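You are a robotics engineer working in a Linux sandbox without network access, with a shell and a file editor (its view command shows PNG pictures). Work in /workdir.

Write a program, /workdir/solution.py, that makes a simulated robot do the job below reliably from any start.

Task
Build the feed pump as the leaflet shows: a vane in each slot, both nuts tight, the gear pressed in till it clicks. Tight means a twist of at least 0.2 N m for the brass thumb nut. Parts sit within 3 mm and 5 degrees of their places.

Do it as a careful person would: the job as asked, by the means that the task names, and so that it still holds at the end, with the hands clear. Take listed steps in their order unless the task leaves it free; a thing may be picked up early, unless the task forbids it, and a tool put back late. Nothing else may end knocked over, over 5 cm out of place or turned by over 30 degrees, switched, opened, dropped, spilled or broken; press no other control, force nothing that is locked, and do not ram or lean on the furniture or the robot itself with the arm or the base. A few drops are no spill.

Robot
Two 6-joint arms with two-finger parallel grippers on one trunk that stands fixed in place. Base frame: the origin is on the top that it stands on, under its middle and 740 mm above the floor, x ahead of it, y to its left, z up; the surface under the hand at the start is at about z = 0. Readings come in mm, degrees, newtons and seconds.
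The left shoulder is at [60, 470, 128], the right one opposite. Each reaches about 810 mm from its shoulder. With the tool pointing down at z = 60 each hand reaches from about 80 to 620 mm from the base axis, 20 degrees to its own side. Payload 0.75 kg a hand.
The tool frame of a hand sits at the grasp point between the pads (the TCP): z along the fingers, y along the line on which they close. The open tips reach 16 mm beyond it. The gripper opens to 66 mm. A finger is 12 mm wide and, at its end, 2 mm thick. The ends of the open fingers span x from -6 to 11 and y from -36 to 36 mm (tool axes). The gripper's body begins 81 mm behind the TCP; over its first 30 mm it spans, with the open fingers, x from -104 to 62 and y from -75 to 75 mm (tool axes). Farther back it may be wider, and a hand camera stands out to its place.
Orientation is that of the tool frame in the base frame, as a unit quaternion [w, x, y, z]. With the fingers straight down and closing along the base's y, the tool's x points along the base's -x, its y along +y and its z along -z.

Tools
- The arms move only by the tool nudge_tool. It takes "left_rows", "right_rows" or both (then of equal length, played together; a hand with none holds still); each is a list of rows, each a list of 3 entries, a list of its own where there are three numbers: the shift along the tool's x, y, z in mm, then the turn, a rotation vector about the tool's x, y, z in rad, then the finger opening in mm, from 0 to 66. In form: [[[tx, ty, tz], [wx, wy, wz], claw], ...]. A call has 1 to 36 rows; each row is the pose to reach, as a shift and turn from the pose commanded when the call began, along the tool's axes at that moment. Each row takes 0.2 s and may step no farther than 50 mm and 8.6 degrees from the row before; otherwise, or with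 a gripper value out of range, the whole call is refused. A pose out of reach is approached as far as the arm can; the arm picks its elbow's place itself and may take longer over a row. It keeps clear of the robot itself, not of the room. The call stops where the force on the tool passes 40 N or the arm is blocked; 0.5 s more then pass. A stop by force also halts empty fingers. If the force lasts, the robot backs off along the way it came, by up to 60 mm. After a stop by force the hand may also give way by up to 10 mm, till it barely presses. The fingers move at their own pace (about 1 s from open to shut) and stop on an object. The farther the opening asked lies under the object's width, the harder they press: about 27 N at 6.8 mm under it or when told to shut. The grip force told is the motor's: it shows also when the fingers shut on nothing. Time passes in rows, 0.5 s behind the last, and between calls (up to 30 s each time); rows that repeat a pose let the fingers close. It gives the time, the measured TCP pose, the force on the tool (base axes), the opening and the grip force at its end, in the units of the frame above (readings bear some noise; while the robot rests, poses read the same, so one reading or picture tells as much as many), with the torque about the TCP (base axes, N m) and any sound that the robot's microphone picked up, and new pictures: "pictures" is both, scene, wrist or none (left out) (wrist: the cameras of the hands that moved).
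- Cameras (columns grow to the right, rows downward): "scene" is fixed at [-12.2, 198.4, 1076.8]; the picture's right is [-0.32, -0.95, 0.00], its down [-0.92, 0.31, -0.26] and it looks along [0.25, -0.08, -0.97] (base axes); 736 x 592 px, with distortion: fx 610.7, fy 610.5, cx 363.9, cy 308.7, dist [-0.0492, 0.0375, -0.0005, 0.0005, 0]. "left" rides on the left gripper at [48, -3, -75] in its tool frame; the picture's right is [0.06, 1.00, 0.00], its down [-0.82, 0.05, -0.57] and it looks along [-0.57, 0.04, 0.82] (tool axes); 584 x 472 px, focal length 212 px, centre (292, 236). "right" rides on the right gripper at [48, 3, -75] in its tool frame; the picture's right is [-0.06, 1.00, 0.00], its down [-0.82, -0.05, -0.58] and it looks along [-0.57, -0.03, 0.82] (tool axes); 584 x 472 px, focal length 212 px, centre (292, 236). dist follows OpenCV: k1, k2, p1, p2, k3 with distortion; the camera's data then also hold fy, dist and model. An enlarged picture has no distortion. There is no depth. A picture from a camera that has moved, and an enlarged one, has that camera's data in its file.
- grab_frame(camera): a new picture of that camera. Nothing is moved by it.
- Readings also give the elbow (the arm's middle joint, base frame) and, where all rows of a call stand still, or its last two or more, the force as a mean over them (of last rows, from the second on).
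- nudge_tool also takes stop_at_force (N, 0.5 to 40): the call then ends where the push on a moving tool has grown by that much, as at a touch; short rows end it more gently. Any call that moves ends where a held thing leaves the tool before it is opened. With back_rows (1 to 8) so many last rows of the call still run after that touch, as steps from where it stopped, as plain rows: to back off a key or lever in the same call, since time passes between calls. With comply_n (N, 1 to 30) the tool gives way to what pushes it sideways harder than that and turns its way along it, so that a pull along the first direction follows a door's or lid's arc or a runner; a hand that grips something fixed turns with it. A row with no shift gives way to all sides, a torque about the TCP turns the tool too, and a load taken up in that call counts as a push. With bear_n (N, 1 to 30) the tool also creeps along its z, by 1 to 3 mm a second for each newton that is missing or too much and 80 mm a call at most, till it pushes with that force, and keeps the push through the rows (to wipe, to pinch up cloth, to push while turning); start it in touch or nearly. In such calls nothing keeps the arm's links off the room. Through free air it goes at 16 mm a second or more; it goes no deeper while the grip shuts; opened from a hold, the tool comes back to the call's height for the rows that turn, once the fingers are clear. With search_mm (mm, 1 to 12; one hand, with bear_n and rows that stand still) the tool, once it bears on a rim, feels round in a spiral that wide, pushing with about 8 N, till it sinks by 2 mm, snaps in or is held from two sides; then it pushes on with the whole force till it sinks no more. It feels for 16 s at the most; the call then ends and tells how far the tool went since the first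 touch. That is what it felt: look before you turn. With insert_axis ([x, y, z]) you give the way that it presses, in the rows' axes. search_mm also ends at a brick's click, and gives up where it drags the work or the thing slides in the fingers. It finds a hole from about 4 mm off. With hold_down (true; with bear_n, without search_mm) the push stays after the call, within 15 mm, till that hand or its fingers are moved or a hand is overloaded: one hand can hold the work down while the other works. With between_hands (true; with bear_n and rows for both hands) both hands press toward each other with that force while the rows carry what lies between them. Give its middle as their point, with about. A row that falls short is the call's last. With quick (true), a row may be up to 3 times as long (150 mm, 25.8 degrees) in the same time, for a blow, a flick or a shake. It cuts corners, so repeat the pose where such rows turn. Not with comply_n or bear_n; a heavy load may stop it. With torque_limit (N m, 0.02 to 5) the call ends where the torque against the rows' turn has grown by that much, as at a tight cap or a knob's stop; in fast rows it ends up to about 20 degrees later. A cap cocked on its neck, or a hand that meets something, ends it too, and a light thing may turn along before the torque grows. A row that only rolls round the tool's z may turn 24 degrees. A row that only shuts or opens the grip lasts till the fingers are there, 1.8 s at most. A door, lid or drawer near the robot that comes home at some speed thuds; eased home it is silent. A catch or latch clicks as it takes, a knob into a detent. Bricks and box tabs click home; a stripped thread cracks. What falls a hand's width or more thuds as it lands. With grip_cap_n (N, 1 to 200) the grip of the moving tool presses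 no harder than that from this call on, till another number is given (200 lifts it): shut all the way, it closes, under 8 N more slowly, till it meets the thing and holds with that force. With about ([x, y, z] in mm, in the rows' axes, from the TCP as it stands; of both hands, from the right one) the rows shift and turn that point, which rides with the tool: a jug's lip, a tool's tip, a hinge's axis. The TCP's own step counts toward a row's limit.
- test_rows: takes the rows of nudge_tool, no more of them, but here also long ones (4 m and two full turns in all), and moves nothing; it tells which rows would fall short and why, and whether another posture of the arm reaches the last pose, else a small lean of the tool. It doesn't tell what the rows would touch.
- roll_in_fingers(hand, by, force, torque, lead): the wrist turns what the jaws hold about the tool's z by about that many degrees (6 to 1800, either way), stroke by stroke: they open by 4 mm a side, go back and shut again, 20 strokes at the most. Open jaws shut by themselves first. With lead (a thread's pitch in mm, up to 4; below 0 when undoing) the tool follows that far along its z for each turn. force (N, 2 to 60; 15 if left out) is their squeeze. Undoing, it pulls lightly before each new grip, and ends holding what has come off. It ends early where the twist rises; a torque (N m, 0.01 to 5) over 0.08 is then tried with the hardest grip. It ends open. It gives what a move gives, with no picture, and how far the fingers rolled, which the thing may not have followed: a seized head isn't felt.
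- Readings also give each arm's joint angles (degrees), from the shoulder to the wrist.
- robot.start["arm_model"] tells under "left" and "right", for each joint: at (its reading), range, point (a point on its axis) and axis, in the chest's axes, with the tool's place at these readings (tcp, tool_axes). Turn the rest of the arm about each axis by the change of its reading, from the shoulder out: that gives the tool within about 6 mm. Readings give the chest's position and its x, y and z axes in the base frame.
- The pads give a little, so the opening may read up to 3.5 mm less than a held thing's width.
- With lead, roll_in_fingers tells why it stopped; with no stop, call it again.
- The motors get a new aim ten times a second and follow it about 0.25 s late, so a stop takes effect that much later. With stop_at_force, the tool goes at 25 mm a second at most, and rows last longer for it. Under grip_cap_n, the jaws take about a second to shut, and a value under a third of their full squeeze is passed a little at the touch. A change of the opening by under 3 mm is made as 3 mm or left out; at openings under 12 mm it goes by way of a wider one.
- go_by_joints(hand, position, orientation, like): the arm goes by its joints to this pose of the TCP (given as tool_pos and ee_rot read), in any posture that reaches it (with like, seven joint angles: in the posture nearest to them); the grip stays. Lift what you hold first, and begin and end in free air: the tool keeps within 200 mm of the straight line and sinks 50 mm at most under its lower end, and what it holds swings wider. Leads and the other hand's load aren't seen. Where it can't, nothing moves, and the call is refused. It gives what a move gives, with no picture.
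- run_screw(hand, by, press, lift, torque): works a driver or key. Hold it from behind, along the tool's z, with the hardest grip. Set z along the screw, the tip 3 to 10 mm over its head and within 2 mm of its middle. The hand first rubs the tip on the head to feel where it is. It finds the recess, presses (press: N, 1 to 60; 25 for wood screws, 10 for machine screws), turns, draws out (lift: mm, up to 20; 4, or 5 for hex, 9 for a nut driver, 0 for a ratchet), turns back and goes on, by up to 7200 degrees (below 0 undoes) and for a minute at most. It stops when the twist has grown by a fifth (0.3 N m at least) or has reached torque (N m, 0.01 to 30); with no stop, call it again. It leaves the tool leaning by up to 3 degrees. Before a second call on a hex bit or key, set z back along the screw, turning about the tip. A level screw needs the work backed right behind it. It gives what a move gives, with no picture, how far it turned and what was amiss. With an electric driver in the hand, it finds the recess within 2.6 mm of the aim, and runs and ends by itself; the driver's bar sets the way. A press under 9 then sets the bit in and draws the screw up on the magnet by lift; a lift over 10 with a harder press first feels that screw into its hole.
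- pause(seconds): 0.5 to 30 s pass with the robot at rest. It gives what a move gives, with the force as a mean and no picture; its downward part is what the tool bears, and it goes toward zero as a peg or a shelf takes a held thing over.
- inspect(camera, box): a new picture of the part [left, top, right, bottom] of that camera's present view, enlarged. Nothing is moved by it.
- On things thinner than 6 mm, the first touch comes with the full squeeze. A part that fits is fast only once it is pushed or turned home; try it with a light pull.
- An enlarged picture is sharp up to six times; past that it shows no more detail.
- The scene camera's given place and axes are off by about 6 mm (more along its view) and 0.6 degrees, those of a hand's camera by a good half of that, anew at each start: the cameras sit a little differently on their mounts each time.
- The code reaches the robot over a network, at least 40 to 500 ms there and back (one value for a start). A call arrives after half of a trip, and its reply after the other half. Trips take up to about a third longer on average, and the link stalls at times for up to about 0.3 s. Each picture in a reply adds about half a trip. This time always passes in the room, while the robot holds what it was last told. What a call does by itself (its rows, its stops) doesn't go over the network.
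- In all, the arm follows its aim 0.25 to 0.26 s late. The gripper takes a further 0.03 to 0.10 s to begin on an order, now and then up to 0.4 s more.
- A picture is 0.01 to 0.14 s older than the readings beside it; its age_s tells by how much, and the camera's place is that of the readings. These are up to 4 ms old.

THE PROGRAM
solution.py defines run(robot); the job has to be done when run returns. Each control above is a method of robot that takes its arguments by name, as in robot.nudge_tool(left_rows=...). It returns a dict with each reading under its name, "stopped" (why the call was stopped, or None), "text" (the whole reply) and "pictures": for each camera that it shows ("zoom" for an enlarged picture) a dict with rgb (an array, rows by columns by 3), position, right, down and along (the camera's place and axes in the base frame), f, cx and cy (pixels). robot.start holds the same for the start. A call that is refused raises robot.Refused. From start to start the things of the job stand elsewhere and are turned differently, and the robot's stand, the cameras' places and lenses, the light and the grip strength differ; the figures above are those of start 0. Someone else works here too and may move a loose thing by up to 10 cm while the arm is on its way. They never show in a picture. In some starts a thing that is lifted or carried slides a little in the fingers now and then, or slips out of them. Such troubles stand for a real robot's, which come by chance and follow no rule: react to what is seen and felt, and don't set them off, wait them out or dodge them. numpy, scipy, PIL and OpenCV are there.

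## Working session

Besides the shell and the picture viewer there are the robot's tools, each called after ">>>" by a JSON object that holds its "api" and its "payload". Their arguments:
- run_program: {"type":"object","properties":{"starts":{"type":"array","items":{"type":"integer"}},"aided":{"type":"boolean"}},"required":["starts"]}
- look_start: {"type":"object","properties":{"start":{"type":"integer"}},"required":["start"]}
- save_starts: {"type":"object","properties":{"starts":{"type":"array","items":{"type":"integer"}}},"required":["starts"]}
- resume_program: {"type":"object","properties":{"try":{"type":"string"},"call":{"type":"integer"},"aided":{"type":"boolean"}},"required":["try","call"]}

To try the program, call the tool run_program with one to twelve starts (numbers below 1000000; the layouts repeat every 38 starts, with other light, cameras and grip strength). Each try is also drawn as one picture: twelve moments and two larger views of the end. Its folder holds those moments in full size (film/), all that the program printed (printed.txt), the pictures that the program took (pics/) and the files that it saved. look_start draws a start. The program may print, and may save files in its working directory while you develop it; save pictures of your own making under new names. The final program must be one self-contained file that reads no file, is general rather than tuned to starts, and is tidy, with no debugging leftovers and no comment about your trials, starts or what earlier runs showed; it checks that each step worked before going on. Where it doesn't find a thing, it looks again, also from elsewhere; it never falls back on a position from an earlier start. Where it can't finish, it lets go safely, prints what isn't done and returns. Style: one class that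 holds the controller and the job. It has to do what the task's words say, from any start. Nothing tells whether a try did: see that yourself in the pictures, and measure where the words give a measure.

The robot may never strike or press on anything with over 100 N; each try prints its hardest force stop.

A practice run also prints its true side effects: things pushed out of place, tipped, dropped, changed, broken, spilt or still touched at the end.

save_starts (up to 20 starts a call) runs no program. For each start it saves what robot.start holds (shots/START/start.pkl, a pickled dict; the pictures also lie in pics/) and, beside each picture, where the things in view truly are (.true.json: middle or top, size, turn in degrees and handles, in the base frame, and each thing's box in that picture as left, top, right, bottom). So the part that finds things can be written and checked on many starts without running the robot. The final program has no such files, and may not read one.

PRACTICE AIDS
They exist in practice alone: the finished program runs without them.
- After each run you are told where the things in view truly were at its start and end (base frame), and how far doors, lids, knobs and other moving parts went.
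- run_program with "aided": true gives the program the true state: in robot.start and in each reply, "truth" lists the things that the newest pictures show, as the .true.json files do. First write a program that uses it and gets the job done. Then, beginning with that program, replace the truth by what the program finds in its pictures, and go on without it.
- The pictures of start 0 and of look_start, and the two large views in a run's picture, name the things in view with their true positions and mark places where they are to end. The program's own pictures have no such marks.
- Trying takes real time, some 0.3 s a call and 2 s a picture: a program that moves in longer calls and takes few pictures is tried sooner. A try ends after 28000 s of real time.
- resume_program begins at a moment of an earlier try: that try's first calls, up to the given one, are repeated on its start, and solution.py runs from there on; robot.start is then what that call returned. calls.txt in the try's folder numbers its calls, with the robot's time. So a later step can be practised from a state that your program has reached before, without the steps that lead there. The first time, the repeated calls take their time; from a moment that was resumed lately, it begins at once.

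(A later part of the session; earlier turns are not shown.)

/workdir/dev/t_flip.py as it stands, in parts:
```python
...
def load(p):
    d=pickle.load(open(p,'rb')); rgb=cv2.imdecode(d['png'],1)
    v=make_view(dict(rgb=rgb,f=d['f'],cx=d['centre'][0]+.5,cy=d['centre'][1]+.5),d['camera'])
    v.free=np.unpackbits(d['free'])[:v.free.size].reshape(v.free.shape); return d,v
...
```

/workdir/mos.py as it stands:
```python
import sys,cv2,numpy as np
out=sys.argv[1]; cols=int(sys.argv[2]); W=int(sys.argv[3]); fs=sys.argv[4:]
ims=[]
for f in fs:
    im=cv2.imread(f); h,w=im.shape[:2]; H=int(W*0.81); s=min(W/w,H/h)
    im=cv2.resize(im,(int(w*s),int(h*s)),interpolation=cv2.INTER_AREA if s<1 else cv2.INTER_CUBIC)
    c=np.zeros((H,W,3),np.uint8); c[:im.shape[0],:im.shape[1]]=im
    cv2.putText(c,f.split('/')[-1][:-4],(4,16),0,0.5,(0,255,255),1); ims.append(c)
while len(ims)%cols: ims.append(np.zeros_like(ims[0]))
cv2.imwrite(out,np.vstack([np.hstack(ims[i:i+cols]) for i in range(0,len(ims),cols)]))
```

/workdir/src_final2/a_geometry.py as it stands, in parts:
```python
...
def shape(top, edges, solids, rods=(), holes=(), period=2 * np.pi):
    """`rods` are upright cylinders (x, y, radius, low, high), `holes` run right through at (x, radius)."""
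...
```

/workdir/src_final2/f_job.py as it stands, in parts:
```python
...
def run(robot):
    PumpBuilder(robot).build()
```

>>> {"api": "run_program", "payload": {"starts": [285,286,287,288,289,290,291,292,293,294,295,296]}}

```text
start 285: the program ran to its end; ended at 1252 s after 744 calls; force stops 0; side effects: none; picture: runs/061_start285/film.png
truly, at the start (base frame, mm): feed pump block middle [332.0, 38.0, 41.0], turned 124.0 degrees; bronze wear plate middle [459.0, 225.0, 15.0], turned -105.0 degrees; pump liner middle [288.0, 291.0, 10.0], turned -117.0 degrees; pump rotor middle [148.0, -3.0, 20.0], turned -94.0 degrees; pump vane middle [179.0, -58.0, 10.0], turned -61.0 degrees; pump vane middle [442.0, 105.0, 10.0], turned -72.0 degrees; pump vane middle [472.0, -73.0, 10.0], turned -135.0 degrees; pump vane middle [431.0, 19.0, 10.0], turned 147.0 degrees; pump cover middle [121.0, 308.0, 5.0], turned 55.0 degrees; brass thumb nut middle [137.0, -291.0, 8.0], turned 170.0 degrees; brass thumb nut middle [261.0, -320.0, 8.0], turned 21.0 degrees; drive gear middle [448.0, -127.0, 21.0], turned 49.0 degrees; shaft rack middle [370.0, -150.0, 13.0], turned -90.0 degrees; vane rack middle [290.0, -150.0, 6.0], turned -90.0 degrees; leaflet middle [627.0, 36.0, 133.0], turned -94.0 degrees; plate rest middle [459.0, 225.0, 6.0], turned -105.0 degrees
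truly, at the end (base frame, mm): feed pump block middle [333.0, 38.0, 41.0], turned 123.0 degrees; bronze wear plate middle [332.0, 39.0, 35.0], turned 123.0 degrees; pump liner middle [333.0, 37.0, 47.0], turned -57.0 degrees; pump vane middle [326.0, 49.0, 47.0], turned -57.0 degrees; pump vane middle [322.0, 28.0, 47.0], turned 29.0 degrees; pump cover middle [332.0, 39.0, 62.0], turned 123.0 degrees; brass thumb nut middle [353.0, 7.0, 74.0], turned 148.0 degrees; brass thumb nut middle [313.0, 69.0, 74.0], turned -63.0 degrees; drive gear middle [334.0, 36.0, 64.0], turned 110.0 degrees; scrap tray middle [275.0, -565.0, 13.0], turned -90.0 degrees; vane rack middle [290.0, -150.0, 6.0], turned -90.0 degrees; shaft rack middle [370.0, -150.0, 13.0], turned -90.0 degrees
The pump is built.

start 286: the program ran to its end; ended at 1366 s after 788 calls; force stops 0; side effects: none; picture: runs/061_start286/film.png
truly, at the start (base frame, mm): feed pump block middle [196.0, 80.0, 41.0], turned 55.0 degrees; bronze wear plate middle [300.0, 260.0, 15.0], turned -98.0 degrees; pump liner middle [346.0, 96.0, 10.0], turned -177.0 degrees; pump rotor middle [490.0, -134.0, 20.0], turned 55.0 degrees; pump vane middle [167.0, -112.0, 10.0], turned 109.0 degrees; pump vane middle [363.0, -2.0, 10.0], turned -88.0 degrees; pump vane middle [305.0, -36.0, 10.0], turned 50.0 degrees; pump cover middle [60.0, 256.0, 5.0], turned 87.0 degrees; brass thumb nut middle [228.0, -51.0, 8.0], turned -166.0 degrees; brass thumb nut middle [425.0, -310.0, 8.0], turned -166.0 degrees; drive gear middle [27.0, -178.0, 21.0], turned 12.0 degrees; shaft rack middle [370.0, -150.0, 13.0], turned -90.0 degrees; plate rest middle [300.0, 260.0, 6.0], turned -98.0 degrees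; vane rack middle [290.0, -150.0, 6.0], turned -90.0 degrees; leaflet middle [589.0, 148.0, 133.0], turned -80.0 degrees
truly, at the end (base frame, mm): feed pump block middle [205.0, 80.0, 41.0], turned 48.0 degrees; bronze wear plate middle [205.0, 80.0, 35.0], turned 48.0 degrees; pump liner middle [204.0, 79.0, 47.0], turned 48.0 degrees; pump vane middle [192.0, 88.0, 47.0], turned 140.0 degrees; pump vane middle [214.0, 68.0, 47.0], turned -42.0 degrees; pump cover middle [205.0, 79.0, 62.0], turned 48.0 degrees; brass thumb nut middle [229.0, 108.0, 74.0], turned 162.0 degrees; brass thumb nut middle [180.0, 52.0, 74.0], turned 163.0 degrees; drive gear middle [203.0, 78.0, 64.0], turned 1.0 degrees; scrap tray middle [275.0, -565.0, 13.0], turned -90.0 degrees; sooty nozzle middle [275.0, -750.0, 121.0], turned -90.0 degrees; vane rack middle [290.0, -150.0, 6.0], turned -90.0 degrees; shaft rack middle [370.0, -150.0, 13.0], turned -90.0 degrees; plate rest middle [300.0, 260.0, 6.0], turned -98.0 degrees
Setback: stopped in row 5 (left hand): the held thing left the tool; the commanded pose is now the measured one
The pump is built.

start 287: the program ran to its end; ended at 1163 s after 700 calls; force stops 0; side effects: none; picture: runs/061_start287/film.png
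truly, at the start (base frame, mm): feed pump block middle [248.0, 341.0, 41.0], turned 52.0 degrees; bronze wear plate middle [429.0, 390.0, 15.0], turned -122.0 degrees; pump liner middle [401.0, 252.0, 10.0], turned -58.0 degrees; pump rotor middle [159.0, -10.0, 20.0], turned 69.0 degrees; pump vane middle [98.0, 355.0, 10.0], turned -162.0 degrees; pump vane middle [358.0, -84.0, 10.0], turned -79.0 degrees; pump vane middle [331.0, -114.0, 10.0], turned 75.0 degrees; pump vane middle [460.0, 122.0, 10.0], turned -31.0 degrees; pump cover middle [314.0, 536.0, 5.0], turned 150.0 degrees; brass thumb nut middle [119.0, 146.0, 8.0], turned 74.0 degrees; brass thumb nut middle [41.0, 153.0, 8.0], turned -67.0 degrees; drive gear middle [225.0, -44.0, 21.0], turned -142.0 degrees; sooty nozzle middle [275.0, -550.0, 121.0], turned -90.0 degrees; leaflet middle [569.0, -550.0, 133.0], turned -90.0 degrees; scrap tray middle [275.0, -365.0, 13.0], turned -90.0 degrees; new nozzle middle [275.0, -700.0, 27.0], turned -90.0 degrees
truly, at the end (base frame, mm): feed pump block middle [247.0, 342.0, 41.0], turned 52.0 degrees; bronze wear plate middle [248.0, 342.0, 35.0], turned 51.0 degrees; pump liner middle [247.0, 341.0, 47.0], turned 52.0 degrees; pump vane middle [258.0, 329.0, 47.0], turned -39.0 degrees; pump cover middle [248.0, 341.0, 62.0], turned 52.0 degrees; brass thumb nut middle [224.0, 313.0, 74.0], turned 101.0 degrees; brass thumb nut middle [270.0, 371.0, 74.0], turned -67.0 degrees; drive gear middle [246.0, 339.0, 64.0], turned -119.0 degrees; sooty nozzle middle [275.0, -550.0, 121.0], turned -90.0 degrees; scrap tray middle [275.0, -365.0, 13.0], turned -90.0 degrees; leaflet middle [569.0, -550.0, 133.0], turned -90.0 degrees; new nozzle middle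 [275.0, -700.0, 27.0], turned -90.0 degrees; plate rest middle [429.0, 390.0, 6.0], turned -122.0 degrees
The pump is built.

start 288: the program ran to its end; ended at 1338 s after 748 calls; force stops 0; side effects: none; picture: runs/061_start288/film.png
truly, at the start (base frame, mm): feed pump block middle [361.0, 130.0, 41.0], turned 175.0 degrees; bronze wear plate middle [378.0, 253.0, 15.0], turned -82.0 degrees; pump liner middle [271.0, 314.0, 10.0], turned 11.0 degrees; pump rotor middle [331.0, 33.0, 20.0], turned -40.0 degrees; pump vane middle [212.0, -102.0, 10.0], turned 176.0 degrees; pump vane middle [211.0, 96.0, 10.0], turned 52.0 degrees; pump vane middle [233.0, -153.0, 10.0], turned -17.0 degrees; pump vane middle [229.0, 2.0, 10.0], turned 103.0 degrees; pump cover middle [113.0, -56.0, 5.0], turned -44.0 degrees; brass thumb nut middle [240.0, -35.0, 8.0], turned -80.0 degrees; brass thumb nut middle [331.0, -270.0, 8.0], turned 81.0 degrees; drive gear middle [196.0, -212.0, 21.0], turned 142.0 degrees; shaft rack middle [370.0, -150.0, 13.0], turned -90.0 degrees; vane rack middle [290.0, -150.0, 6.0], turned -90.0 degrees; plate rest middle [378.0, 253.0, 6.0], turned -82.0 degrees; leaflet middle [615.0, 38.0, 133.0], turned -102.0 degrees
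truly, at the end (base frame, mm): feed pump block middle [361.0, 131.0, 41.0], turned 175.0 degrees; bronze wear plate middle [360.0, 131.0, 35.0], turned 175.0 degrees; pump liner middle [360.0, 130.0, 47.0], turned -5.0 degrees; pump rotor middle [363.0, 131.0, 37.0], turned -6.0 degrees; pump vane middle [349.0, 132.0, 47.0], turned 174.0 degrees; pump vane middle [378.0, 129.0, 47.0], turned 175.0 degrees; pump cover middle [360.0, 131.0, 62.0], turned 174.0 degrees; brass thumb nut middle [397.0, 127.0, 74.0], turned -134.0 degrees; brass thumb nut middle [324.0, 134.0, 74.0], turned 101.0 degrees; drive gear middle [363.0, 131.0, 64.0], turned 163.0 degrees; scrap tray middle [275.0, -565.0, 13.0], turned -90.0 degrees; vane rack middle [290.0, -150.0, 6.0], turned -90.0 degrees; shaft rack middle [370.0, -150.0, 13.0], turned -90.0 degrees
Setback: the liner is not where it was
The pump is built.

start 289: the program ran to its end; ended at 1021 s after 595 calls; force stops 0; side effects: none; picture: runs/061_start289/film.png
truly, at the start (base frame, mm): feed pump block middle [334.0, 86.0, 41.0], turned -95.0 degrees; bronze wear plate middle [334.0, 245.0, 15.0], turned -88.0 degrees; pump liner middle [201.0, 343.0, 10.0], turned 31.0 degrees; pump rotor middle [439.0, -216.0, 20.0], turned -77.0 degrees; pump vane middle [132.0, -92.0, 10.0], turned 0.0 degrees; pump vane middle [431.0, -23.0, 10.0], turned 135.0 degrees; pump vane middle [250.0, -46.0, 10.0], turned -11.0 degrees; pump vane middle [436.0, 6.0, 10.0], turned 16.0 degrees; pump cover middle [93.0, 112.0, 5.0], turned -141.0 degrees; brass thumb nut middle [254.0, 172.0, 8.0], turned 82.0 degrees; brass thumb nut middle [217.0, -107.0, 8.0], turned 70.0 degrees; drive gear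 middle [438.0, 158.0, 21.0], turned 68.0 degrees; shaft rack middle [370.0, -150.0, 13.0], turned -90.0 degrees; vane rack middle [290.0, -150.0, 6.0], turned -90.0 degrees; plate rest middle [334.0, 245.0, 6.0], turned -88.0 degrees; leaflet middle [617.0, -23.0, 133.0], turned -89.0 degrees
truly, at the end (base frame, mm): feed pump block middle [334.0, 86.0, 41.0], turned -96.0 degrees; bronze wear plate middle [334.0, 86.0, 35.0], turned -96.0 degrees; pump liner middle [334.0, 85.0, 47.0], turned -96.0 degrees; pump rotor middle [334.0, 89.0, 37.0], turned -6.0 degrees; pump vane middle [336.0, 104.0, 47.0], turned 87.0 degrees; pump vane middle [333.0, 73.0, 47.0], turned -96.0 degrees; pump vane middle [318.0, 91.0, 47.0], turned 174.0 degrees; pump cover middle [334.0, 86.0, 62.0], turned -96.0 degrees; brass thumb nut middle [330.0, 49.0, 74.0], turned -1.0 degrees; brass thumb nut middle [338.0, 123.0, 74.0], turned 70.0 degrees; drive gear middle [334.0, 89.0, 64.0], turned 66.0 degrees; scrap tray middle [275.0, -565.0, 13.0], turned -90.0 degrees; vane rack middle [290.0, -150.0, 6.0], turned -90.0 degrees; shaft rack middle [370.0, -150.0, 13.0], turned -90.0 degrees
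The pump is built.

start 290: the program ran to its end; ended at 1332 s after 774 calls; force stops 0; side effects: none; picture: runs/061_start290/film.png
truly, at the start (base frame, mm): feed pump block middle [335.0, 131.0, 41.0], turned 127.0 degrees; bronze wear plate middle [360.0, 294.0, 15.0], turned -109.0 degrees; pump liner middle [224.0, 363.0, 10.0], turned -121.0 degrees; pump rotor middle [166.0, -175.0, 20.0], turned 106.0 degrees; pump vane middle [341.0, 0.0, 10.0], turned 142.0 degrees; pump vane middle [214.0, 120.0, 10.0], turned -89.0 degrees; pump vane middle [296.0, 7.0, 10.0], turned 103.0 degrees; pump vane middle [434.0, -161.0, 10.0], turned 58.0 degrees; pump cover middle [151.0, 240.0, 5.0], turned -147.0 degrees; brass thumb nut middle [175.0, 11.0, 8.0], turned -43.0 degrees; brass thumb nut middle [552.0, -112.0, 8.0], turned 116.0 degrees; drive gear middle [116.0, -8.0, 21.0], turned 33.0 degrees; shaft rack middle [370.0, -100.0, 13.0], turned -90.0 degrees; vane rack middle [290.0, -100.0, 6.0], turned -90.0 degrees; plate rest middle [360.0, 294.0, 6.0], turned -109.0 degrees; leaflet middle [561.0, 198.0, 133.0], turned -93.0 degrees
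truly, at the end (base frame, mm): feed pump block middle [336.0, 131.0, 41.0], turned 126.0 degrees; bronze wear plate middle [335.0, 132.0, 35.0], turned 126.0 degrees; pump liner middle [336.0, 130.0, 47.0], turned -54.0 degrees; pump vane middle [349.0, 137.0, 47.0], turned -144.0 degrees; pump vane middle [346.0, 117.0, 47.0], turned 125.0 degrees; pump vane middle [326.0, 120.0, 47.0], turned 35.0 degrees; pump cover middle [336.0, 130.0, 62.0], turned 126.0 degrees; brass thumb nut middle [357.0, 101.0, 74.0], turned -27.0 degrees; brass thumb nut middle [314.0, 161.0, 74.0], turned 124.0 degrees; drive gear middle [337.0, 129.0, 64.0], turned -20.0 degrees; scrap tray middle [275.0, -515.0, 13.0], turned -90.0 degrees; sooty nozzle middle [275.0, -700.0, 121.0], turned -90.0 degrees; leaflet middle [569.0, -700.0, 133.0], turned -90.0 degrees; plate rest middle [360.0, 294.0, 6.0], turned -109.0 degrees
Setback: the cover is not where it was
The pump is built.

start 291: the program ran to its end; ended at 1222 s after 677 calls; force stops 0; side effects: none; picture: runs/061_start291/film.png
truly, at the start (base frame, mm): feed pump block middle [128.0, 239.0, 41.0], turned 171.0 degrees; bronze wear plate middle [412.0, 187.0, 15.0], turned -96.0 degrees; pump liner middle [231.0, 118.0, 10.0], turned 57.0 degrees; pump rotor middle [247.0, -6.0, 20.0], turned -67.0 degrees; pump vane middle [173.0, -8.0, 10.0], turned 144.0 degrees; pump vane middle [251.0, -184.0, 10.0], turned 120.0 degrees; pump vane middle [318.0, -53.0, 10.0], turned -147.0 degrees; pump vane middle [350.0, -1.0, 10.0], turned -164.0 degrees; pump cover middle [181.0, 351.0, 5.0], turned 26.0 degrees; brass thumb nut middle [354.0, -276.0, 8.0], turned -101.0 degrees; brass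 thumb nut middle [186.0, -187.0, 8.0], turned -154.0 degrees; drive gear middle [422.0, -40.0, 21.0], turned -94.0 degrees; shaft rack middle [370.0, -150.0, 13.0], turned -90.0 degrees; vane rack middle [290.0, -150.0, 6.0], turned -90.0 degrees; plate rest middle [412.0, 187.0, 6.0], turned -96.0 degrees; leaflet middle [597.0, 135.0, 133.0], turned -86.0 degrees
truly, at the end (base frame, mm): feed pump block middle [128.0, 239.0, 41.0], turned 171.0 degrees; bronze wear plate middle [128.0, 239.0, 35.0], turned 171.0 degrees; pump liner middle [128.0, 239.0, 47.0], turned 171.0 degrees; pump rotor middle [131.0, 239.0, 37.0], turned -9.0 degrees; pump vane middle [146.0, 236.0, 47.0], turned -9.0 degrees; pump vane middle [133.0, 253.0, 47.0], turned 81.0 degrees; pump cover middle [127.0, 239.0, 62.0], turned 171.0 degrees; brass thumb nut middle [91.0, 245.0, 74.0], turned -93.0 degrees; brass thumb nut middle [164.0, 234.0, 74.0], turned -129.0 degrees; drive gear middle [131.0, 239.0, 64.0], turned -72.0 degrees; scrap tray middle [275.0, -565.0, 13.0], turned -90.0 degrees; vane rack middle [290.0, -150.0, 6.0], turned -90.0 degrees; shaft rack middle [370.0, -150.0, 13.0], turned -90.0 degrees; leaflet middle [569.0, -750.0, 133.0], turned -90.0 degrees
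The pump is built.

start 292: the program ran to its end; ended at 1543 s after 916 calls; force stops 0; side effects: none; picture: runs/061_start292/film.png
truly, at the start (base frame, mm): feed pump block middle [192.0, 148.0, 41.0], turned 33.0 degrees; bronze wear plate middle [414.0, 344.0, 15.0], turned -79.0 degrees; pump liner middle [305.0, 303.0, 10.0], turned 117.0 degrees; pump rotor middle [422.0, 144.0, 20.0], turned 94.0 degrees; pump vane middle [285.0, -161.0, 10.0], turned -176.0 degrees; pump vane middle [443.0, -154.0, 10.0], turned 153.0 degrees; pump vane middle [224.0, 32.0, 10.0], turned -94.0 degrees; pump vane middle [199.0, -105.0, 10.0], turned -122.0 degrees; pump cover middle [117.0, 269.0, 5.0], turned -177.0 degrees; brass thumb nut middle [434.0, -65.0, 8.0], turned -136.0 degrees; brass thumb nut middle [350.0, 164.0, 8.0], turned -35.0 degrees; drive gear middle [114.0, -51.0, 21.0], turned -147.0 degrees; vane rack middle [290.0, -50.0, 6.0], turned -90.0 degrees; shaft rack middle [370.0, -50.0, 13.0], turned -90.0 degrees; plate rest middle [414.0, 344.0, 6.0], turned -79.0 degrees; leaflet middle [609.0, 131.0, 133.0], turned -99.0 degrees
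truly, at the end (base frame, mm): feed pump block middle [192.0, 149.0, 41.0], turned 32.0 degrees; bronze wear plate middle [192.0, 149.0, 35.0], turned 32.0 degrees; pump liner middle [192.0, 148.0, 47.0], turned 32.0 degrees; pump rotor middle [190.0, 147.0, 37.0], turned 32.0 degrees; pump cover middle [193.0, 149.0, 62.0], turned 32.0 degrees; brass thumb nut middle [161.0, 129.0, 74.0], turned 1.0 degrees; brass thumb nut middle [223.0, 168.0, 74.0], turned -97.0 degrees; drive gear middle [190.0, 147.0, 64.0], turned -135.0 degrees; sooty nozzle middle [275.0, -650.0, 121.0], turned -90.0 degrees; scrap tray middle [275.0, -465.0, 13.0], turned -90.0 degrees; leaflet middle [569.0, -650.0, 133.0], turned -90.0 degrees; plate rest middle [414.0, 344.0, 6.0], turned -79.0 degrees; new nozzle middle [275.0, -800.0, 27.0], turned -90.0 degrees
Setback: the vane slipped out
Setback: the nut is not in its seat
Setback: the gear is not where it was
The pump is built.

start 293: the program ran to its end; ended at 1311 s after 639 calls; force stops 0; side effects: none; picture: runs/061_start293/film.png
truly, at the start (base frame, mm): feed pump block middle [163.0, 43.0, 41.0], turned 73.0 degrees; bronze wear plate middle [306.0, 266.0, 15.0], turned -128.0 degrees; pump liner middle [165.0, 217.0, 10.0], turned 16.0 degrees; pump rotor middle [122.0, -175.0, 20.0], turned -45.0 degrees; pump vane middle [83.0, -44.0, 10.0], turned 129.0 degrees; pump vane middle [419.0, -70.0, 10.0], turned -7.0 degrees; pump vane middle [182.0, -141.0, 10.0], turned -76.0 degrees; pump vane middle [288.0, -11.0, 10.0], turned -146.0 degrees; pump cover middle [361.0, 83.0, 5.0], turned -19.0 degrees; brass thumb nut middle [480.0, 95.0, 8.0], turned 173.0 degrees; brass thumb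 nut middle [304.0, 171.0, 8.0], turned 44.0 degrees; drive gear middle [279.0, 42.0, 21.0], turned -168.0 degrees; shaft rack middle [370.0, -150.0, 13.0], turned -90.0 degrees; vane rack middle [290.0, -150.0, 6.0], turned -90.0 degrees; plate rest middle [306.0, 266.0, 6.0], turned -128.0 degrees; leaflet middle [626.0, 76.0, 133.0], turned -92.0 degrees
truly, at the end (base frame, mm): feed pump block middle [163.0, 43.0, 41.0], turned 73.0 degrees; bronze wear plate middle [163.0, 42.0, 35.0], turned 73.0 degrees; pump liner middle [162.0, 43.0, 47.0], turned -107.0 degrees; pump vane middle [176.0, 35.0, 47.0], turned 163.0 degrees; pump vane middle [146.0, 44.0, 47.0], turned -17.0 degrees; pump cover middle [163.0, 42.0, 62.0], turned 73.0 degrees; brass thumb nut middle [174.0, 78.0, 74.0], turned -143.0 degrees; brass thumb nut middle [152.0, 8.0, 74.0], turned -21.0 degrees; drive gear middle [162.0, 40.0, 64.0], turned 177.0 degrees; scrap tray middle [275.0, -565.0, 13.0], turned -90.0 degrees; vane rack middle [290.0, -150.0, 6.0], turned -90.0 degrees; shaft rack middle [370.0, -150.0, 13.0], turned -90.0 degrees; plate rest middle [306.0, 266.0, 6.0], turned -128.0 degrees
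The pump is built.

start 294: the program ran to its end; ended at 1143 s after 690 calls; force stops 0; side effects: none; picture: runs/061_start294/film.png
truly, at the start (base frame, mm): feed pump block middle [352.0, 85.0, 41.0], turned 176.0 degrees; bronze wear plate middle [374.0, 332.0, 15.0], turned -77.0 degrees; pump liner middle [151.0, 187.0, 10.0], turned -153.0 degrees; pump rotor middle [219.0, -107.0, 20.0], turned -55.0 degrees; pump vane middle [449.0, -13.0, 10.0], turned 13.0 degrees; pump vane middle [40.0, -68.0, 10.0], turned 128.0 degrees; pump vane middle [306.0, 20.0, 10.0], turned -118.0 degrees; pump vane middle [229.0, -13.0, 10.0], turned 111.0 degrees; pump cover middle [252.0, 422.0, 5.0], turned 134.0 degrees; brass thumb nut middle [90.0, 1.0, 8.0], turned 16.0 degrees; brass thumb nut middle [448.0, -58.0, 8.0], turned 142.0 degrees; drive gear middle [155.0, 101.0, 21.0], turned -103.0 degrees; shaft rack middle [370.0, -100.0, 13.0], turned -90.0 degrees; vane rack middle [290.0, -100.0, 6.0], turned -90.0 degrees; plate rest middle [374.0, 332.0, 6.0], turned -77.0 degrees; leaflet middle [611.0, 12.0, 133.0], turned -95.0 degrees
truly, at the end (base frame, mm): feed pump block middle [352.0, 85.0, 41.0], turned 175.0 degrees; bronze wear plate middle [352.0, 85.0, 35.0], turned 175.0 degrees; pump liner middle [352.0, 85.0, 47.0], turned -5.0 degrees; pump rotor middle [355.0, 85.0, 37.0], turned -6.0 degrees; pump vane middle [353.0, 69.0, 47.0], turned -95.0 degrees; pump vane middle [369.0, 83.0, 47.0], turned 176.0 degrees; pump cover middle [352.0, 85.0, 62.0], turned 175.0 degrees; brass thumb nut middle [315.0, 88.0, 74.0], turned -99.0 degrees; brass thumb nut middle [389.0, 82.0, 74.0], turned 133.0 degrees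; drive gear middle [355.0, 85.0, 64.0], turned -71.0 degrees; scrap tray middle [275.0, -515.0, 13.0], turned -90.0 degrees; sooty nozzle middle [275.0, -700.0, 121.0], turned -90.0 degrees; plate rest middle [374.0, 332.0, 6.0], turned -77.0 degrees; leaflet middle [569.0, -700.0, 133.0], turned -90.0 degrees; vane rack middle [290.0, -100.0, 6.0], turned -90.0 degrees
Setback: the cover is not where it was
Setback: the gear slipped out
The pump is built.

start 295: the program ran to its end; ended at 1838 s after 852 calls; force stops 0; side effects: none; picture: runs/061_start295/film.png
truly, at the start (base frame, mm): feed pump block middle [353.0, 104.0, 41.0], turned -25.0 degrees; bronze wear plate middle [371.0, 278.0, 15.0], turned -121.0 degrees; pump liner middle [381.0, -19.0, 10.0], turned -177.0 degrees; pump rotor middle [161.0, 132.0, 20.0], turned -167.0 degrees; pump vane middle [220.0, -76.0, 10.0], turned 10.0 degrees; pump vane middle [180.0, 71.0, 10.0], turned 102.0 degrees; pump vane middle [178.0, -162.0, 10.0], turned -101.0 degrees; pump vane middle [201.0, 35.0, 10.0], turned -59.0 degrees; pump cover middle [107.0, 229.0, 5.0], turned 4.0 degrees; brass thumb nut middle [163.0, -120.0, 8.0], turned 103.0 degrees; brass thumb nut middle [129.0, -256.0, 8.0], turned -82.0 degrees; drive gear middle [441.0, -168.0, 21.0], turned 63.0 degrees; shaft rack middle [370.0, -150.0, 13.0], turned -90.0 degrees; vane rack middle [290.0, -150.0, 6.0], turned -90.0 degrees; plate rest middle [371.0, 278.0, 6.0], turned -121.0 degrees; leaflet middle [606.0, 137.0, 133.0], turned -103.0 degrees
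truly, at the end (base frame, mm): feed pump block middle [354.0, 104.0, 41.0], turned -26.0 degrees; bronze wear plate middle [354.0, 104.0, 35.0], turned -26.0 degrees; pump liner middle [354.0, 104.0, 47.0], turned 154.0 degrees; pump vane middle [345.0, 92.0, 47.0], turned 63.0 degrees; pump cover middle [354.0, 104.0, 62.0], turned -26.0 degrees; brass thumb nut middle [321.0, 120.0, 74.0], turned 48.0 degrees; brass thumb nut middle [387.0, 88.0, 74.0], turned 176.0 degrees; drive gear middle [351.0, 105.0, 64.0], turned 162.0 degrees; scrap tray middle [275.0, -565.0, 13.0], turned -90.0 degrees; vane rack middle [290.0, -150.0, 6.0], turned -90.0 degrees; shaft rack middle [370.0, -150.0, 13.0], turned -90.0 degrees; plate rest middle [371.0, 278.0, 6.0], turned -121.0 degrees
Setback: the gear slipped out
The pump is built.

start 296: the program ran to its end; ended at 1092 s after 663 calls; force stops 0; side effects: none; picture: runs/061_start296/film.png
truly, at the start (base frame, mm): feed pump block middle [300.0, 50.0, 41.0], turned -90.0 degrees; bronze wear plate middle [454.0, 262.0, 15.0], turned -103.0 degrees; pump liner middle [286.0, 343.0, 10.0], turned 110.0 degrees; pump rotor middle [121.0, 43.0, 20.0], turned -89.0 degrees; pump vane middle [262.0, 168.0, 10.0], turned -57.0 degrees; pump vane middle [222.0, 85.0, 10.0], turned 169.0 degrees; pump vane middle [122.0, -43.0, 10.0], turned -64.0 degrees; pump vane middle [424.0, 98.0, 10.0], turned -61.0 degrees; pump cover middle [207.0, 197.0, 5.0], turned -88.0 degrees; brass thumb nut middle [160.0, -44.0, 8.0], turned -151.0 degrees; brass thumb nut middle [406.0, -252.0, 8.0], turned -81.0 degrees; drive gear middle [388.0, -19.0, 21.0], turned 2.0 degrees; shaft rack middle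 [370.0, -150.0, 13.0], turned -90.0 degrees; vane rack middle [290.0, -150.0, 6.0], turned -90.0 degrees; plate rest middle [454.0, 262.0, 6.0], turned -103.0 degrees; leaflet middle [594.0, -66.0, 133.0], turned -100.0 degrees
truly, at the end (base frame, mm): feed pump block middle [300.0, 50.0, 41.0], turned -91.0 degrees; bronze wear plate middle [300.0, 50.0, 35.0], turned -91.0 degrees; pump liner middle [300.0, 50.0, 47.0], turned 89.0 degrees; pump vane middle [300.0, 37.0, 47.0], turned -91.0 degrees; pump vane middle [315.0, 53.0, 47.0], turned 179.0 degrees; pump vane middle [300.0, 68.0, 47.0], turned -91.0 degrees; pump cover middle [300.0, 51.0, 62.0], turned -91.0 degrees; brass thumb nut middle [300.0, 13.0, 74.0], turned 142.0 degrees; brass thumb nut middle [300.0, 87.0, 74.0], turned -109.0 degrees; drive gear middle [300.0, 53.0, 64.0], turned -3.0 degrees; scrap tray middle [275.0, -565.0, 13.0], turned -90.0 degrees; sooty nozzle middle [275.0, -750.0, 121.0], turned -90.0 degrees; vane rack middle [290.0, -150.0, 6.0], turned -90.0 degrees; shaft rack middle [370.0, -150.0, 13.0], turned -90.0 degrees
The pump is built.
```

View /workdir/runs/061_start292/film.png

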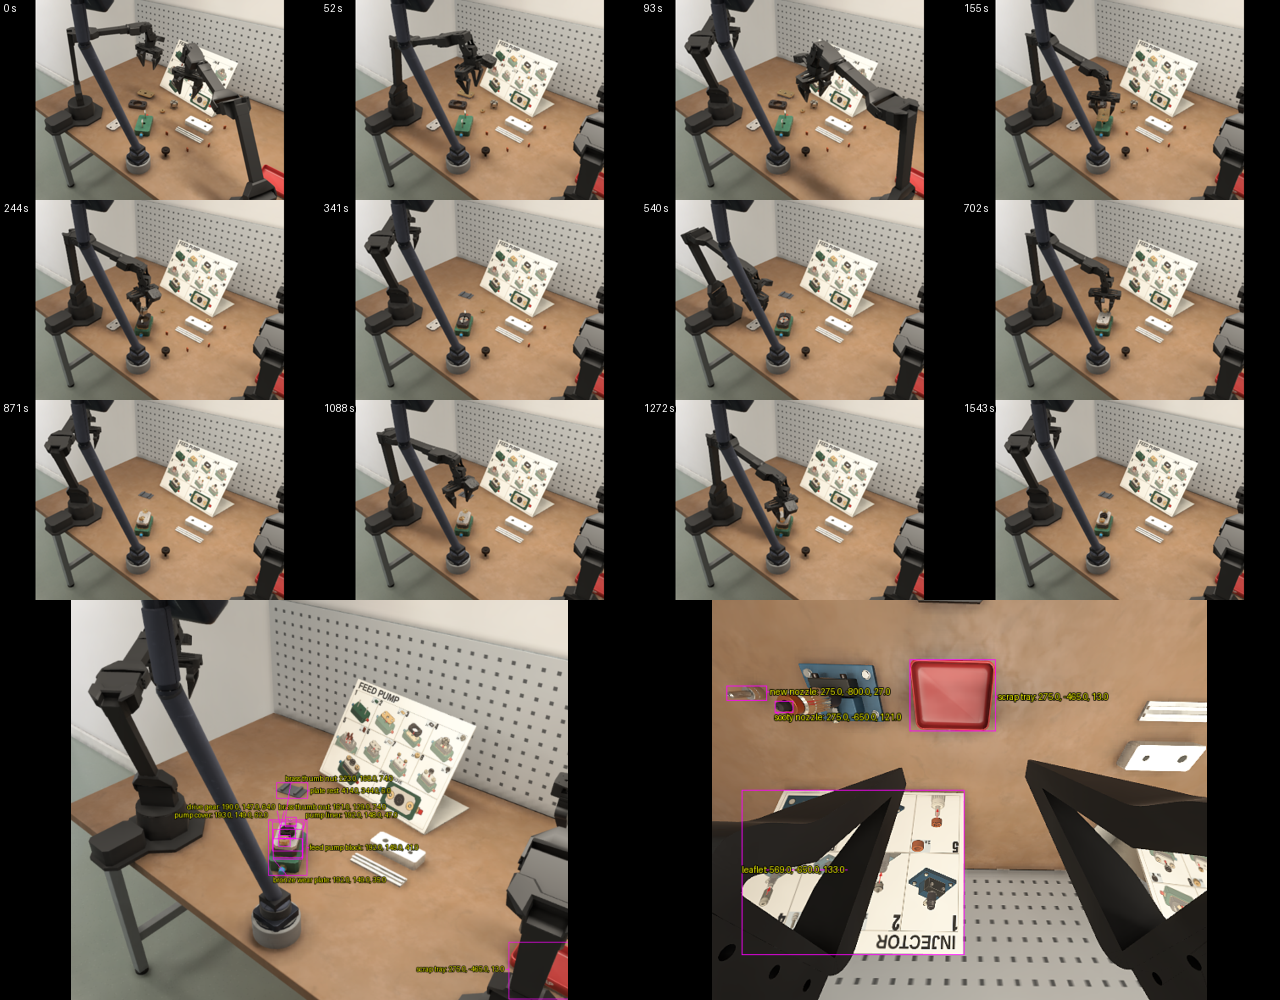

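View /workdir/runs/061_start286/film.png

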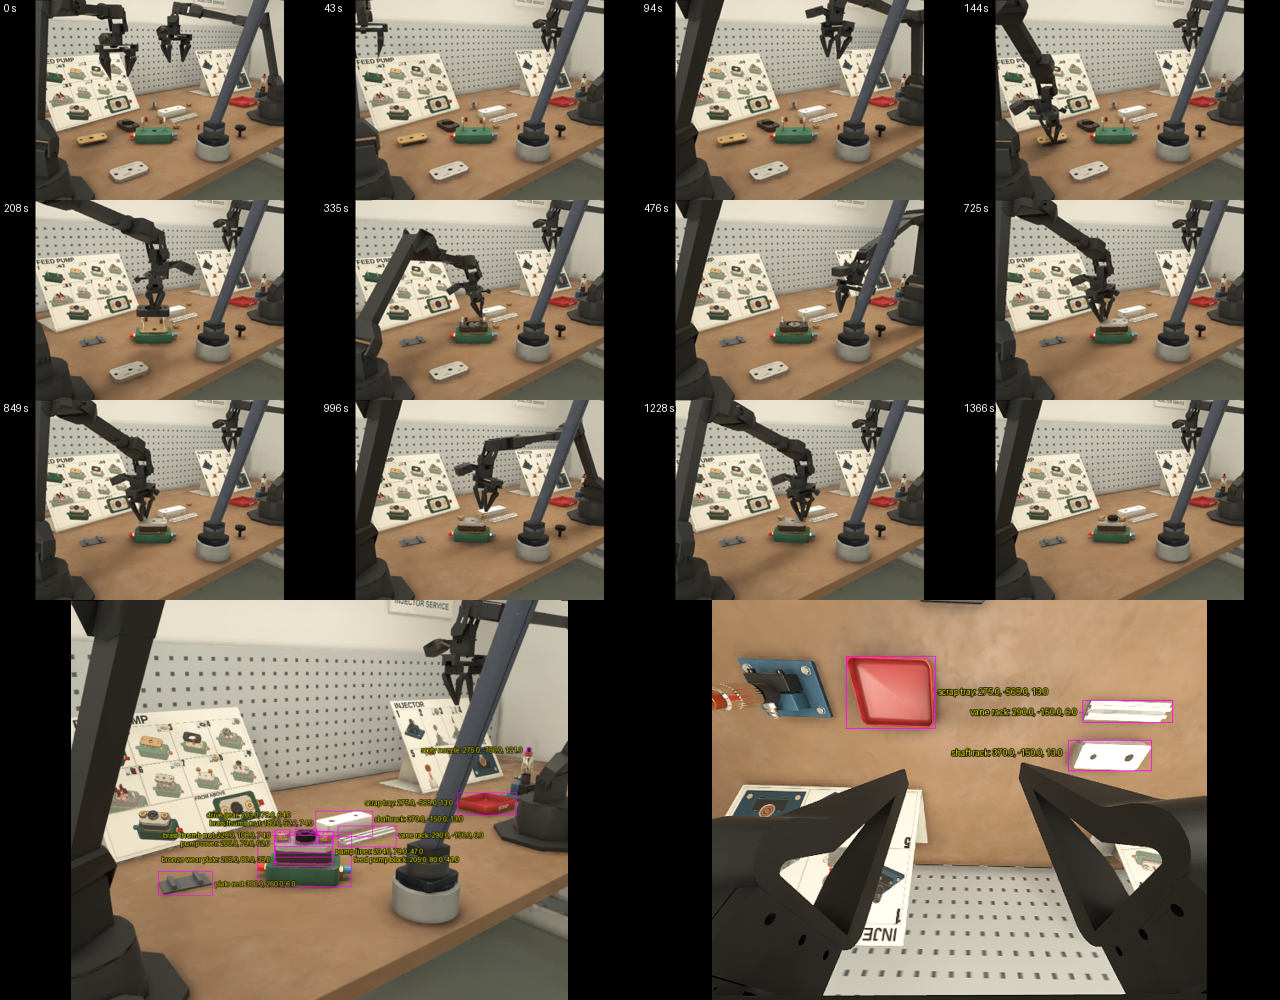

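```bash
cd /workdir; ls runs/061_start292 ; ls runs/061_start292/pics | wc -l; ls runs/061_start292/pics | sed -n '100,112p'; head -c 1500 runs/061_start292/calls.txt; echo; cat runs/061_start292/printed.txt | head -30; ls dev
```

```text
calls.txt
film
film.png
pics
printed.txt
solution.py
612
086_zoom.png
090_zoom.json
090_zoom.png
094_zoom.json
094_zoom.png
096_zoom.json
096_zoom.png
099_zoom.json
099_zoom.png
101_zoom.json
101_zoom.png
104_zoom.json
104_zoom.png
1 0.8 s go_by_joints
2 5.8 s nudge_tool
3 6.6 s go_by_joints
4 10.0 s nudge_tool
5 10.0 s inspect
6 10.3 s inspect
7 11.2 s inspect
8 15.2 s nudge_tool
9 15.3 s inspect
10 16.1 s inspect
11 16.4 s inspect
12 16.9 s inspect
13 20.9 s nudge_tool
14 21.0 s inspect
15 21.7 s inspect
16 22.1 s inspect
17 25.0 s nudge_tool
18 25.0 s inspect
19 25.5 s inspect
20 26.0 s inspect
21 29.4 s nudge_tool
22 29.4 s inspect
23 30.3 s inspect
24 30.5 s inspect
25 33.6 s nudge_tool
26 33.7 s inspect
27 37.3 s nudge_tool
28 37.4 s inspect
29 40.6 s nudge_tool
30 40.7 s inspect
31 44.2 s nudge_tool
32 44.3 s inspect
33 48.0 s nudge_tool
34 48.0 s inspect
35 48.3 s inspect
36 52.0 s nudge_tool
37 52.0 s inspect
38 52.5 s inspect
39 52.7 s inspect
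40 53.1 s inspect
41 56.5 s nudge_tool
42 56.6 s inspect
43 57.5 s inspect
44 58.0 s inspect
45 63.1 s nudge_tool
46 65.9 s nudge_tool
47 66.0 s inspect
48 66.2 s inspect
49 66.6 s inspect
50 67.0 s inspect
51 71.0 s nudge_tool
52 71.1 s inspect
53 71.3 s inspect
54 74.3 s nudge_tool
55 74.4 s inspect
56 74.8 s inspect
57 75.2 s inspect
58 75.6 s inspect
59 78.9 s nudge_tool
60 79.0 s inspect
61 79.4 s inspect
62 82.8 s nudge_tool
63 82.9 s inspect
64 85.7 s nudge_tool
65 85.8 s inspect
66 86.0 s inspect
67 89.6 s nudge_tool
68 89.7 s inspect
69 93.0 s nudge_tool
70 93.1 s inspect
71 96.8 s nudge_tool
72 96.9 s inspect
73 100.8 s nudge_tool
74 106.0 s nudge_tool
75 106.1 s inspect
76 111.8 s nudge_tool
77 111.9 s inspect
78 117.5 s nudge_tool
79 117.6 s 
Setback: the vane slipped out
Setback: the nut is not in its seat
Setback: the gear is not where it was
The pump is built.
__pycache__
a_flip.py
a_picks.py
a_red.py
an1.py
an2.py
an3.py
an4.py
arm0.py
build.sh
bundle.py
calfit.py
dbg.py
drv.py
edit.py
exp_cast.py
exp_dips.py
exp_drop.py
exp_full.py
exp_mast.py
exp_res.py
exp_self.py
exp_stack.py
exp_survey.py
exp_toss.py
exp_twist.py
exp_wring.py
fit0.py
kin.py
lg.py
mk_flip.py
mk_held.py
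mock.py
mod0.py
names.py
o_flip.py
o_gear.py
plays.py
plot.py
replay.py
res.py
shapes.py
slips.py
summ.py
sv.py
t_block.py
t_cover.py
t_det.py
t_flip.py
t_held.py
t_ident.py
t_mask.py
t_plan.py
tw.py
util.py
v_flip.py
```

```bash
cd /workdir; cat runs/061_start292/pics/104_zoom.json; echo; grep -n "def red_parts" -A14 pump.py
```

```text
{"position": [409.2, 386.0, 116.3], "right": [0.9805, 0.1953, -0.0187], "down": [0.1714, -0.8058, 0.5669], "along": [0.0957, -0.5591, -0.8236], "f": 441.9, "cx": 287.8, "cy": 397.1, "age_s": 0.02}
519:def red_parts(view):
520-    """Where the view shows the red of the vanes, which bronze, brass and the table do not reach."""
521-    return redness(view) > .1
522-
523-
524-def red_in_front(view, T):
525-    """How much redder the fitting at the front of a block with this pose shows than the one at its back."""
526-    red, eye = redness(view), carry(inverse(T), view.camera[:3, 3])
527-    ends = [level_grid((x, 0), (5, 3), 23.1, 1).reshape(-1, 3) for x in (77, -77)]
528-    front, back = (shade_at(view, red, carry(T, end[~concealed(end, eye, SHAPES['block'])])) for end in ends)
529-    return front - back
530-
531-
532-def read_table(view):
533-    """Marks where the view shows bare table and gives each pixel's tint against the table's."""
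```

```bash
cd /workdir; cat > dev/v_vanes.py <<'EOF'
"""Last steep view of the open pump with the most red in it, per run."""
import sys, glob, json, numpy as np, cv2
def best(run, c):
    c = np.array([*c, 57.])
    out = []
    for j in sorted(glob.glob(f'runs/{run}/pics/*_zoom.json')):
        d = json.load(open(j)); p = np.array(d['position'])
        v = c - p; z = v @ d['along']
        if z < 40 or np.linalg.norm(v) > 260: continue
        u = d['cx'] + d['f'] * (v @ d['right']) / z; w = d['cy'] + d['f'] * (v @ d['down']) / z
        im = cv2.imread(j[:-4] + 'png')
        if not (0 < u < im.shape[1] and 0 < w < im.shape[0]): continue
        r = int(38 * d['f'] / z)
        pad = cv2.copyMakeBorder(im, r, r, r, r, cv2.BORDER_CONSTANT)
        crop = pad[int(w):int(w) + 2 * r, int(u):int(u) + 2 * r]
        crop = cv2.resize(crop, (300, 300), interpolation=cv2.INTER_AREA)
        b, g, rr = [crop[..., i].astype(float) + 1 for i in range(3)]
        m = ((rr / g > 1.75) & (rr > 50) & (rr / g > 1.25 * g / b)).astype(np.uint8)
        m = cv2.morphologyEx(m, cv2.MORPH_OPEN, np.ones((5, 5)))
        n, _, st, _ = cv2.connectedComponentsWithStats(m)
        k = int((st[1:, 4] > 120).sum())
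        out.append((min(k, 4), int(j.split('/')[-1].split('_')[0]), crop))
    k, i, crop = max(out, key=lambda o: o[:2])
    crop = crop.copy()
    cv2.putText(crop, f'{run[4:]} #{i}', (4, 18), 0, .55, (255, 255, 0), 2)
    return crop
args = sys.argv[2:]
crops = [best(a.split(':')[0], [float(x) for x in a.split(':')[1].split(',')]) for a in args]
while len(crops) % 4: crops.append(0 * crops[0])
cv2.imwrite(sys.argv[1], np.vstack([np.hstack(crops[i:i + 4]) for i in range(0, len(crops), 4)]))
EOF
python dev/v_vanes.py vanes061.png 061_start285:333,38 061_start286:200,80 061_start287:247,342 061_start288:361,131 061_start289:334,86 061_start290:336,131 061_start291:128,239 061_start292:192,149 061_start293:163,43 061_start294:352,85 061_start295:354,104 061_start296:300,50 && echo ok
```

```text
ok
```

View /workdir/vanes061.png

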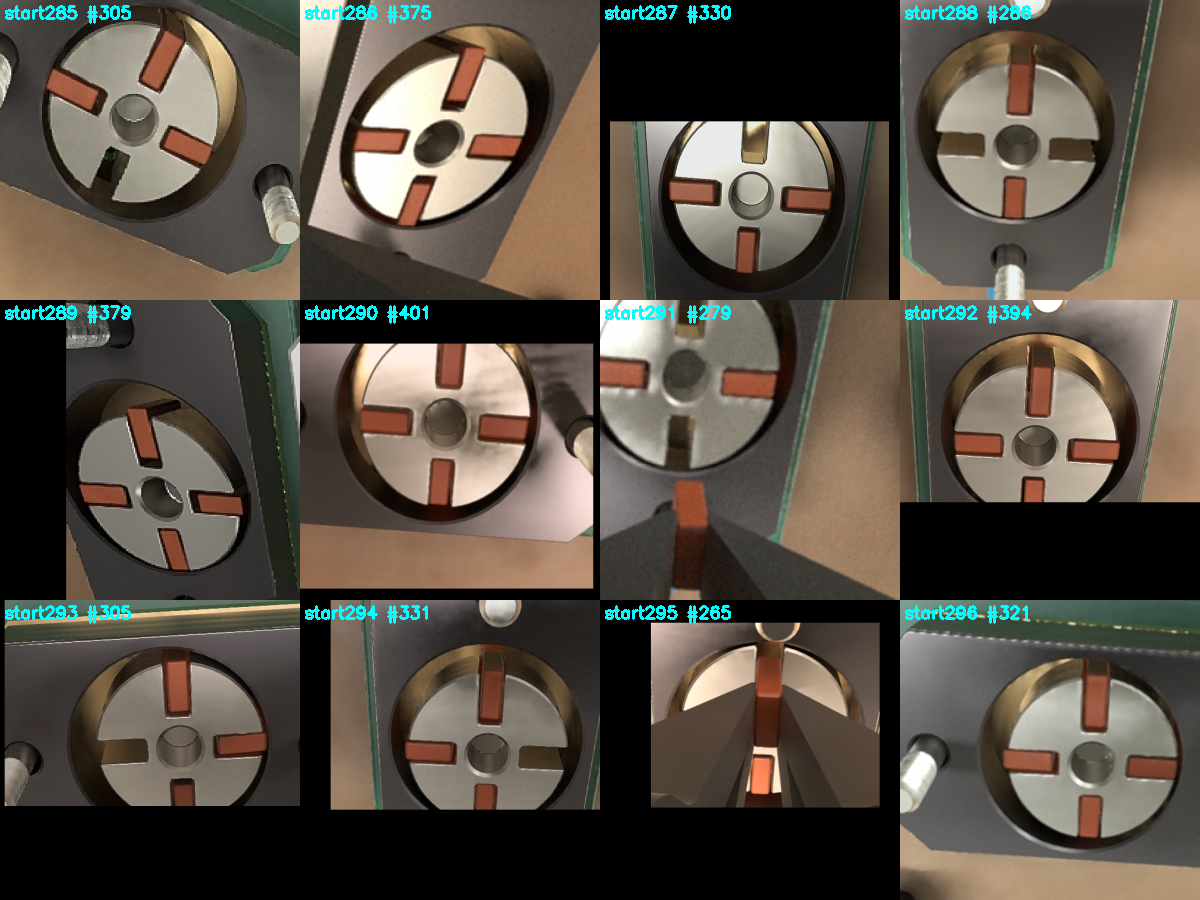

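```bash
cd /workdir; cat > dev/v_vanes.py <<'EOF'
"""The last views of the open pump (red vane tops and the bright rotor in the middle), per run."""
import sys, glob, json, numpy as np, cv2
def last(run, c, count=3):
    c = np.array([*c, 57.])
    out = []
    for j in sorted(glob.glob(f'runs/{run}/pics/*_zoom.json')):
        d = json.load(open(j)); p = np.array(d['position'])
        v = c - p; z = v @ d['along']
        if z < 40 or np.linalg.norm(v) > 260: continue
        u = d['cx'] + d['f'] * (v @ d['right']) / z; w = d['cy'] + d['f'] * (v @ d['down']) / z
        im = cv2.imread(j[:-4] + 'png')
        r = int(40 * d['f'] / z)
        if not (-r / 2 < u < im.shape[1] + r / 2 and -r / 2 < w < im.shape[0] + r / 2): continue
        pad = cv2.copyMakeBorder(im, 2 * r, 2 * r, 2 * r, 2 * r, cv2.BORDER_CONSTANT)
        crop = pad[int(w) + r:int(w) + 3 * r, int(u) + r:int(u) + 3 * r]
        crop = cv2.resize(crop, (200, 200), interpolation=cv2.INTER_AREA)
        b, g, rr = [crop[..., i].astype(float) + 1 for i in range(3)]
        m = ((rr / g > 1.6) & (rr > 70) & (rr / g > 1.2 * g / b)).astype(np.uint8)
        m = cv2.morphologyEx(m, cv2.MORPH_OPEN, np.ones((5, 5)))
        n, _, st, ce = cv2.connectedComponentsWithStats(m)
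        k = int(((st[1:, 4] > 90) & (st[1:, 4] < 900) & (np.hypot(*(ce[1:] - 100).T) < 75)).sum())
        if k >= 2:
            crop = crop.copy(); i = int(j.split('/')[-1].split('_')[0])
            cv2.putText(crop, f'{run[9:]} #{i}', (4, 16), 0, .5, (255, 255, 0), 2)
            out.append(crop)
    return out[-count:]
crops = sum((last(a.split(':')[0], [float(x) for x in a.split(':')[1].split(',')]) for a in sys.argv[2:]), [])
while len(crops) % 6: crops.append(0 * crops[0])
cv2.imwrite(sys.argv[1], np.vstack([np.hstack(crops[i:i + 6]) for i in range(0, len(crops), 6)]))
EOF
python dev/v_vanes.py vanes061b.png 061_start285:333,38 061_start287:247,342 061_start288:361,131 061_start291:128,239 061_start293:163,43 061_start294:352,85 061_start295:354,104 && echo ok
```

```text
ok
```

View /workdir/vanes061b.png

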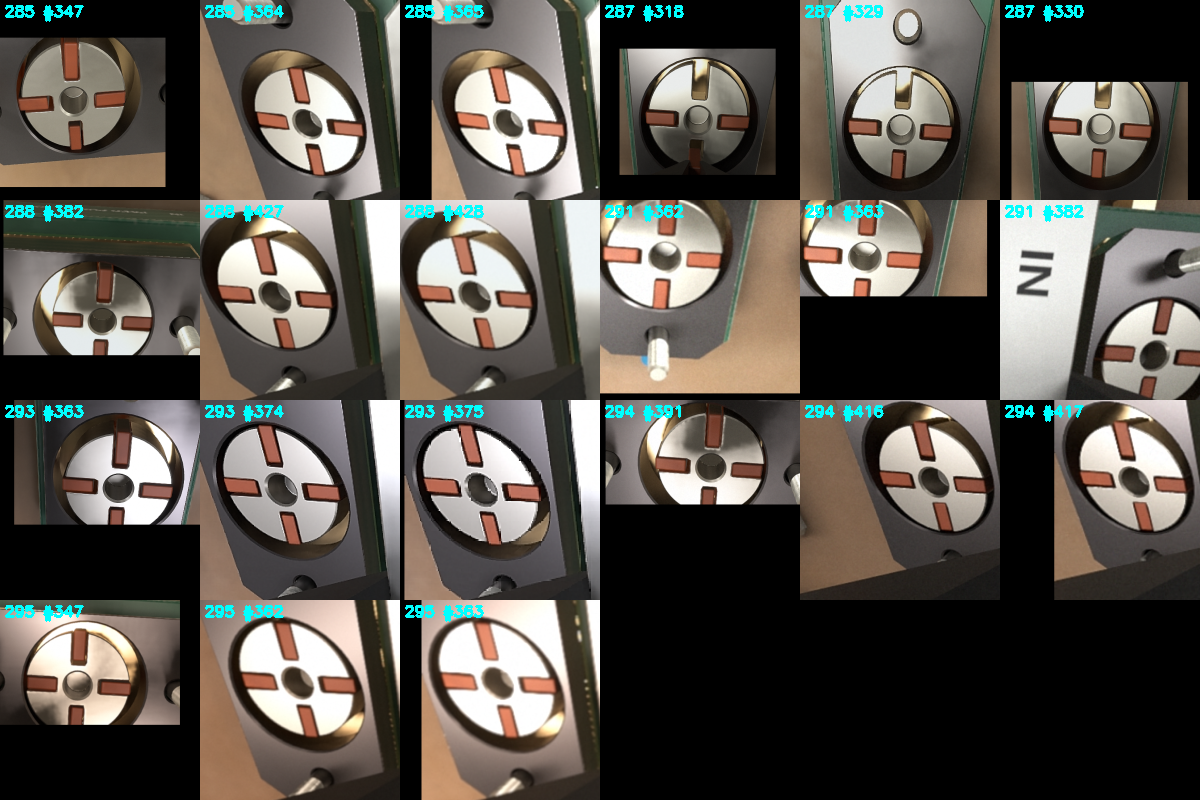

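```bash
cd /workdir; F=$(python - <<'EOF'
import glob
fs=sorted(glob.glob('runs/061_start287/pics/*.png'))
print(' '.join(f for f in fs if 329<=int(f.split('/')[-1].split('_')[0])<=400))
EOF
); echo $F | tr ' ' '\n' | sed 's/.*\///' | tr '\n' ' '; python mos.py m287.png 7 180 $F && echo ok
```

```text
329_zoom.png 330_zoom.png 333_zoom.png 335_zoom.png 344_zoom.png 347_zoom.png 362_zoom.png 363_zoom.png 365_zoom.png 368_zoom.png 374_zoom.png 377_zoom.png 378_zoom.png 380_zoom.png 381_zoom.png 383_zoom.png 393_zoom.png 394_zoom.png 396_zoom.png 398_zoom.png ok
```

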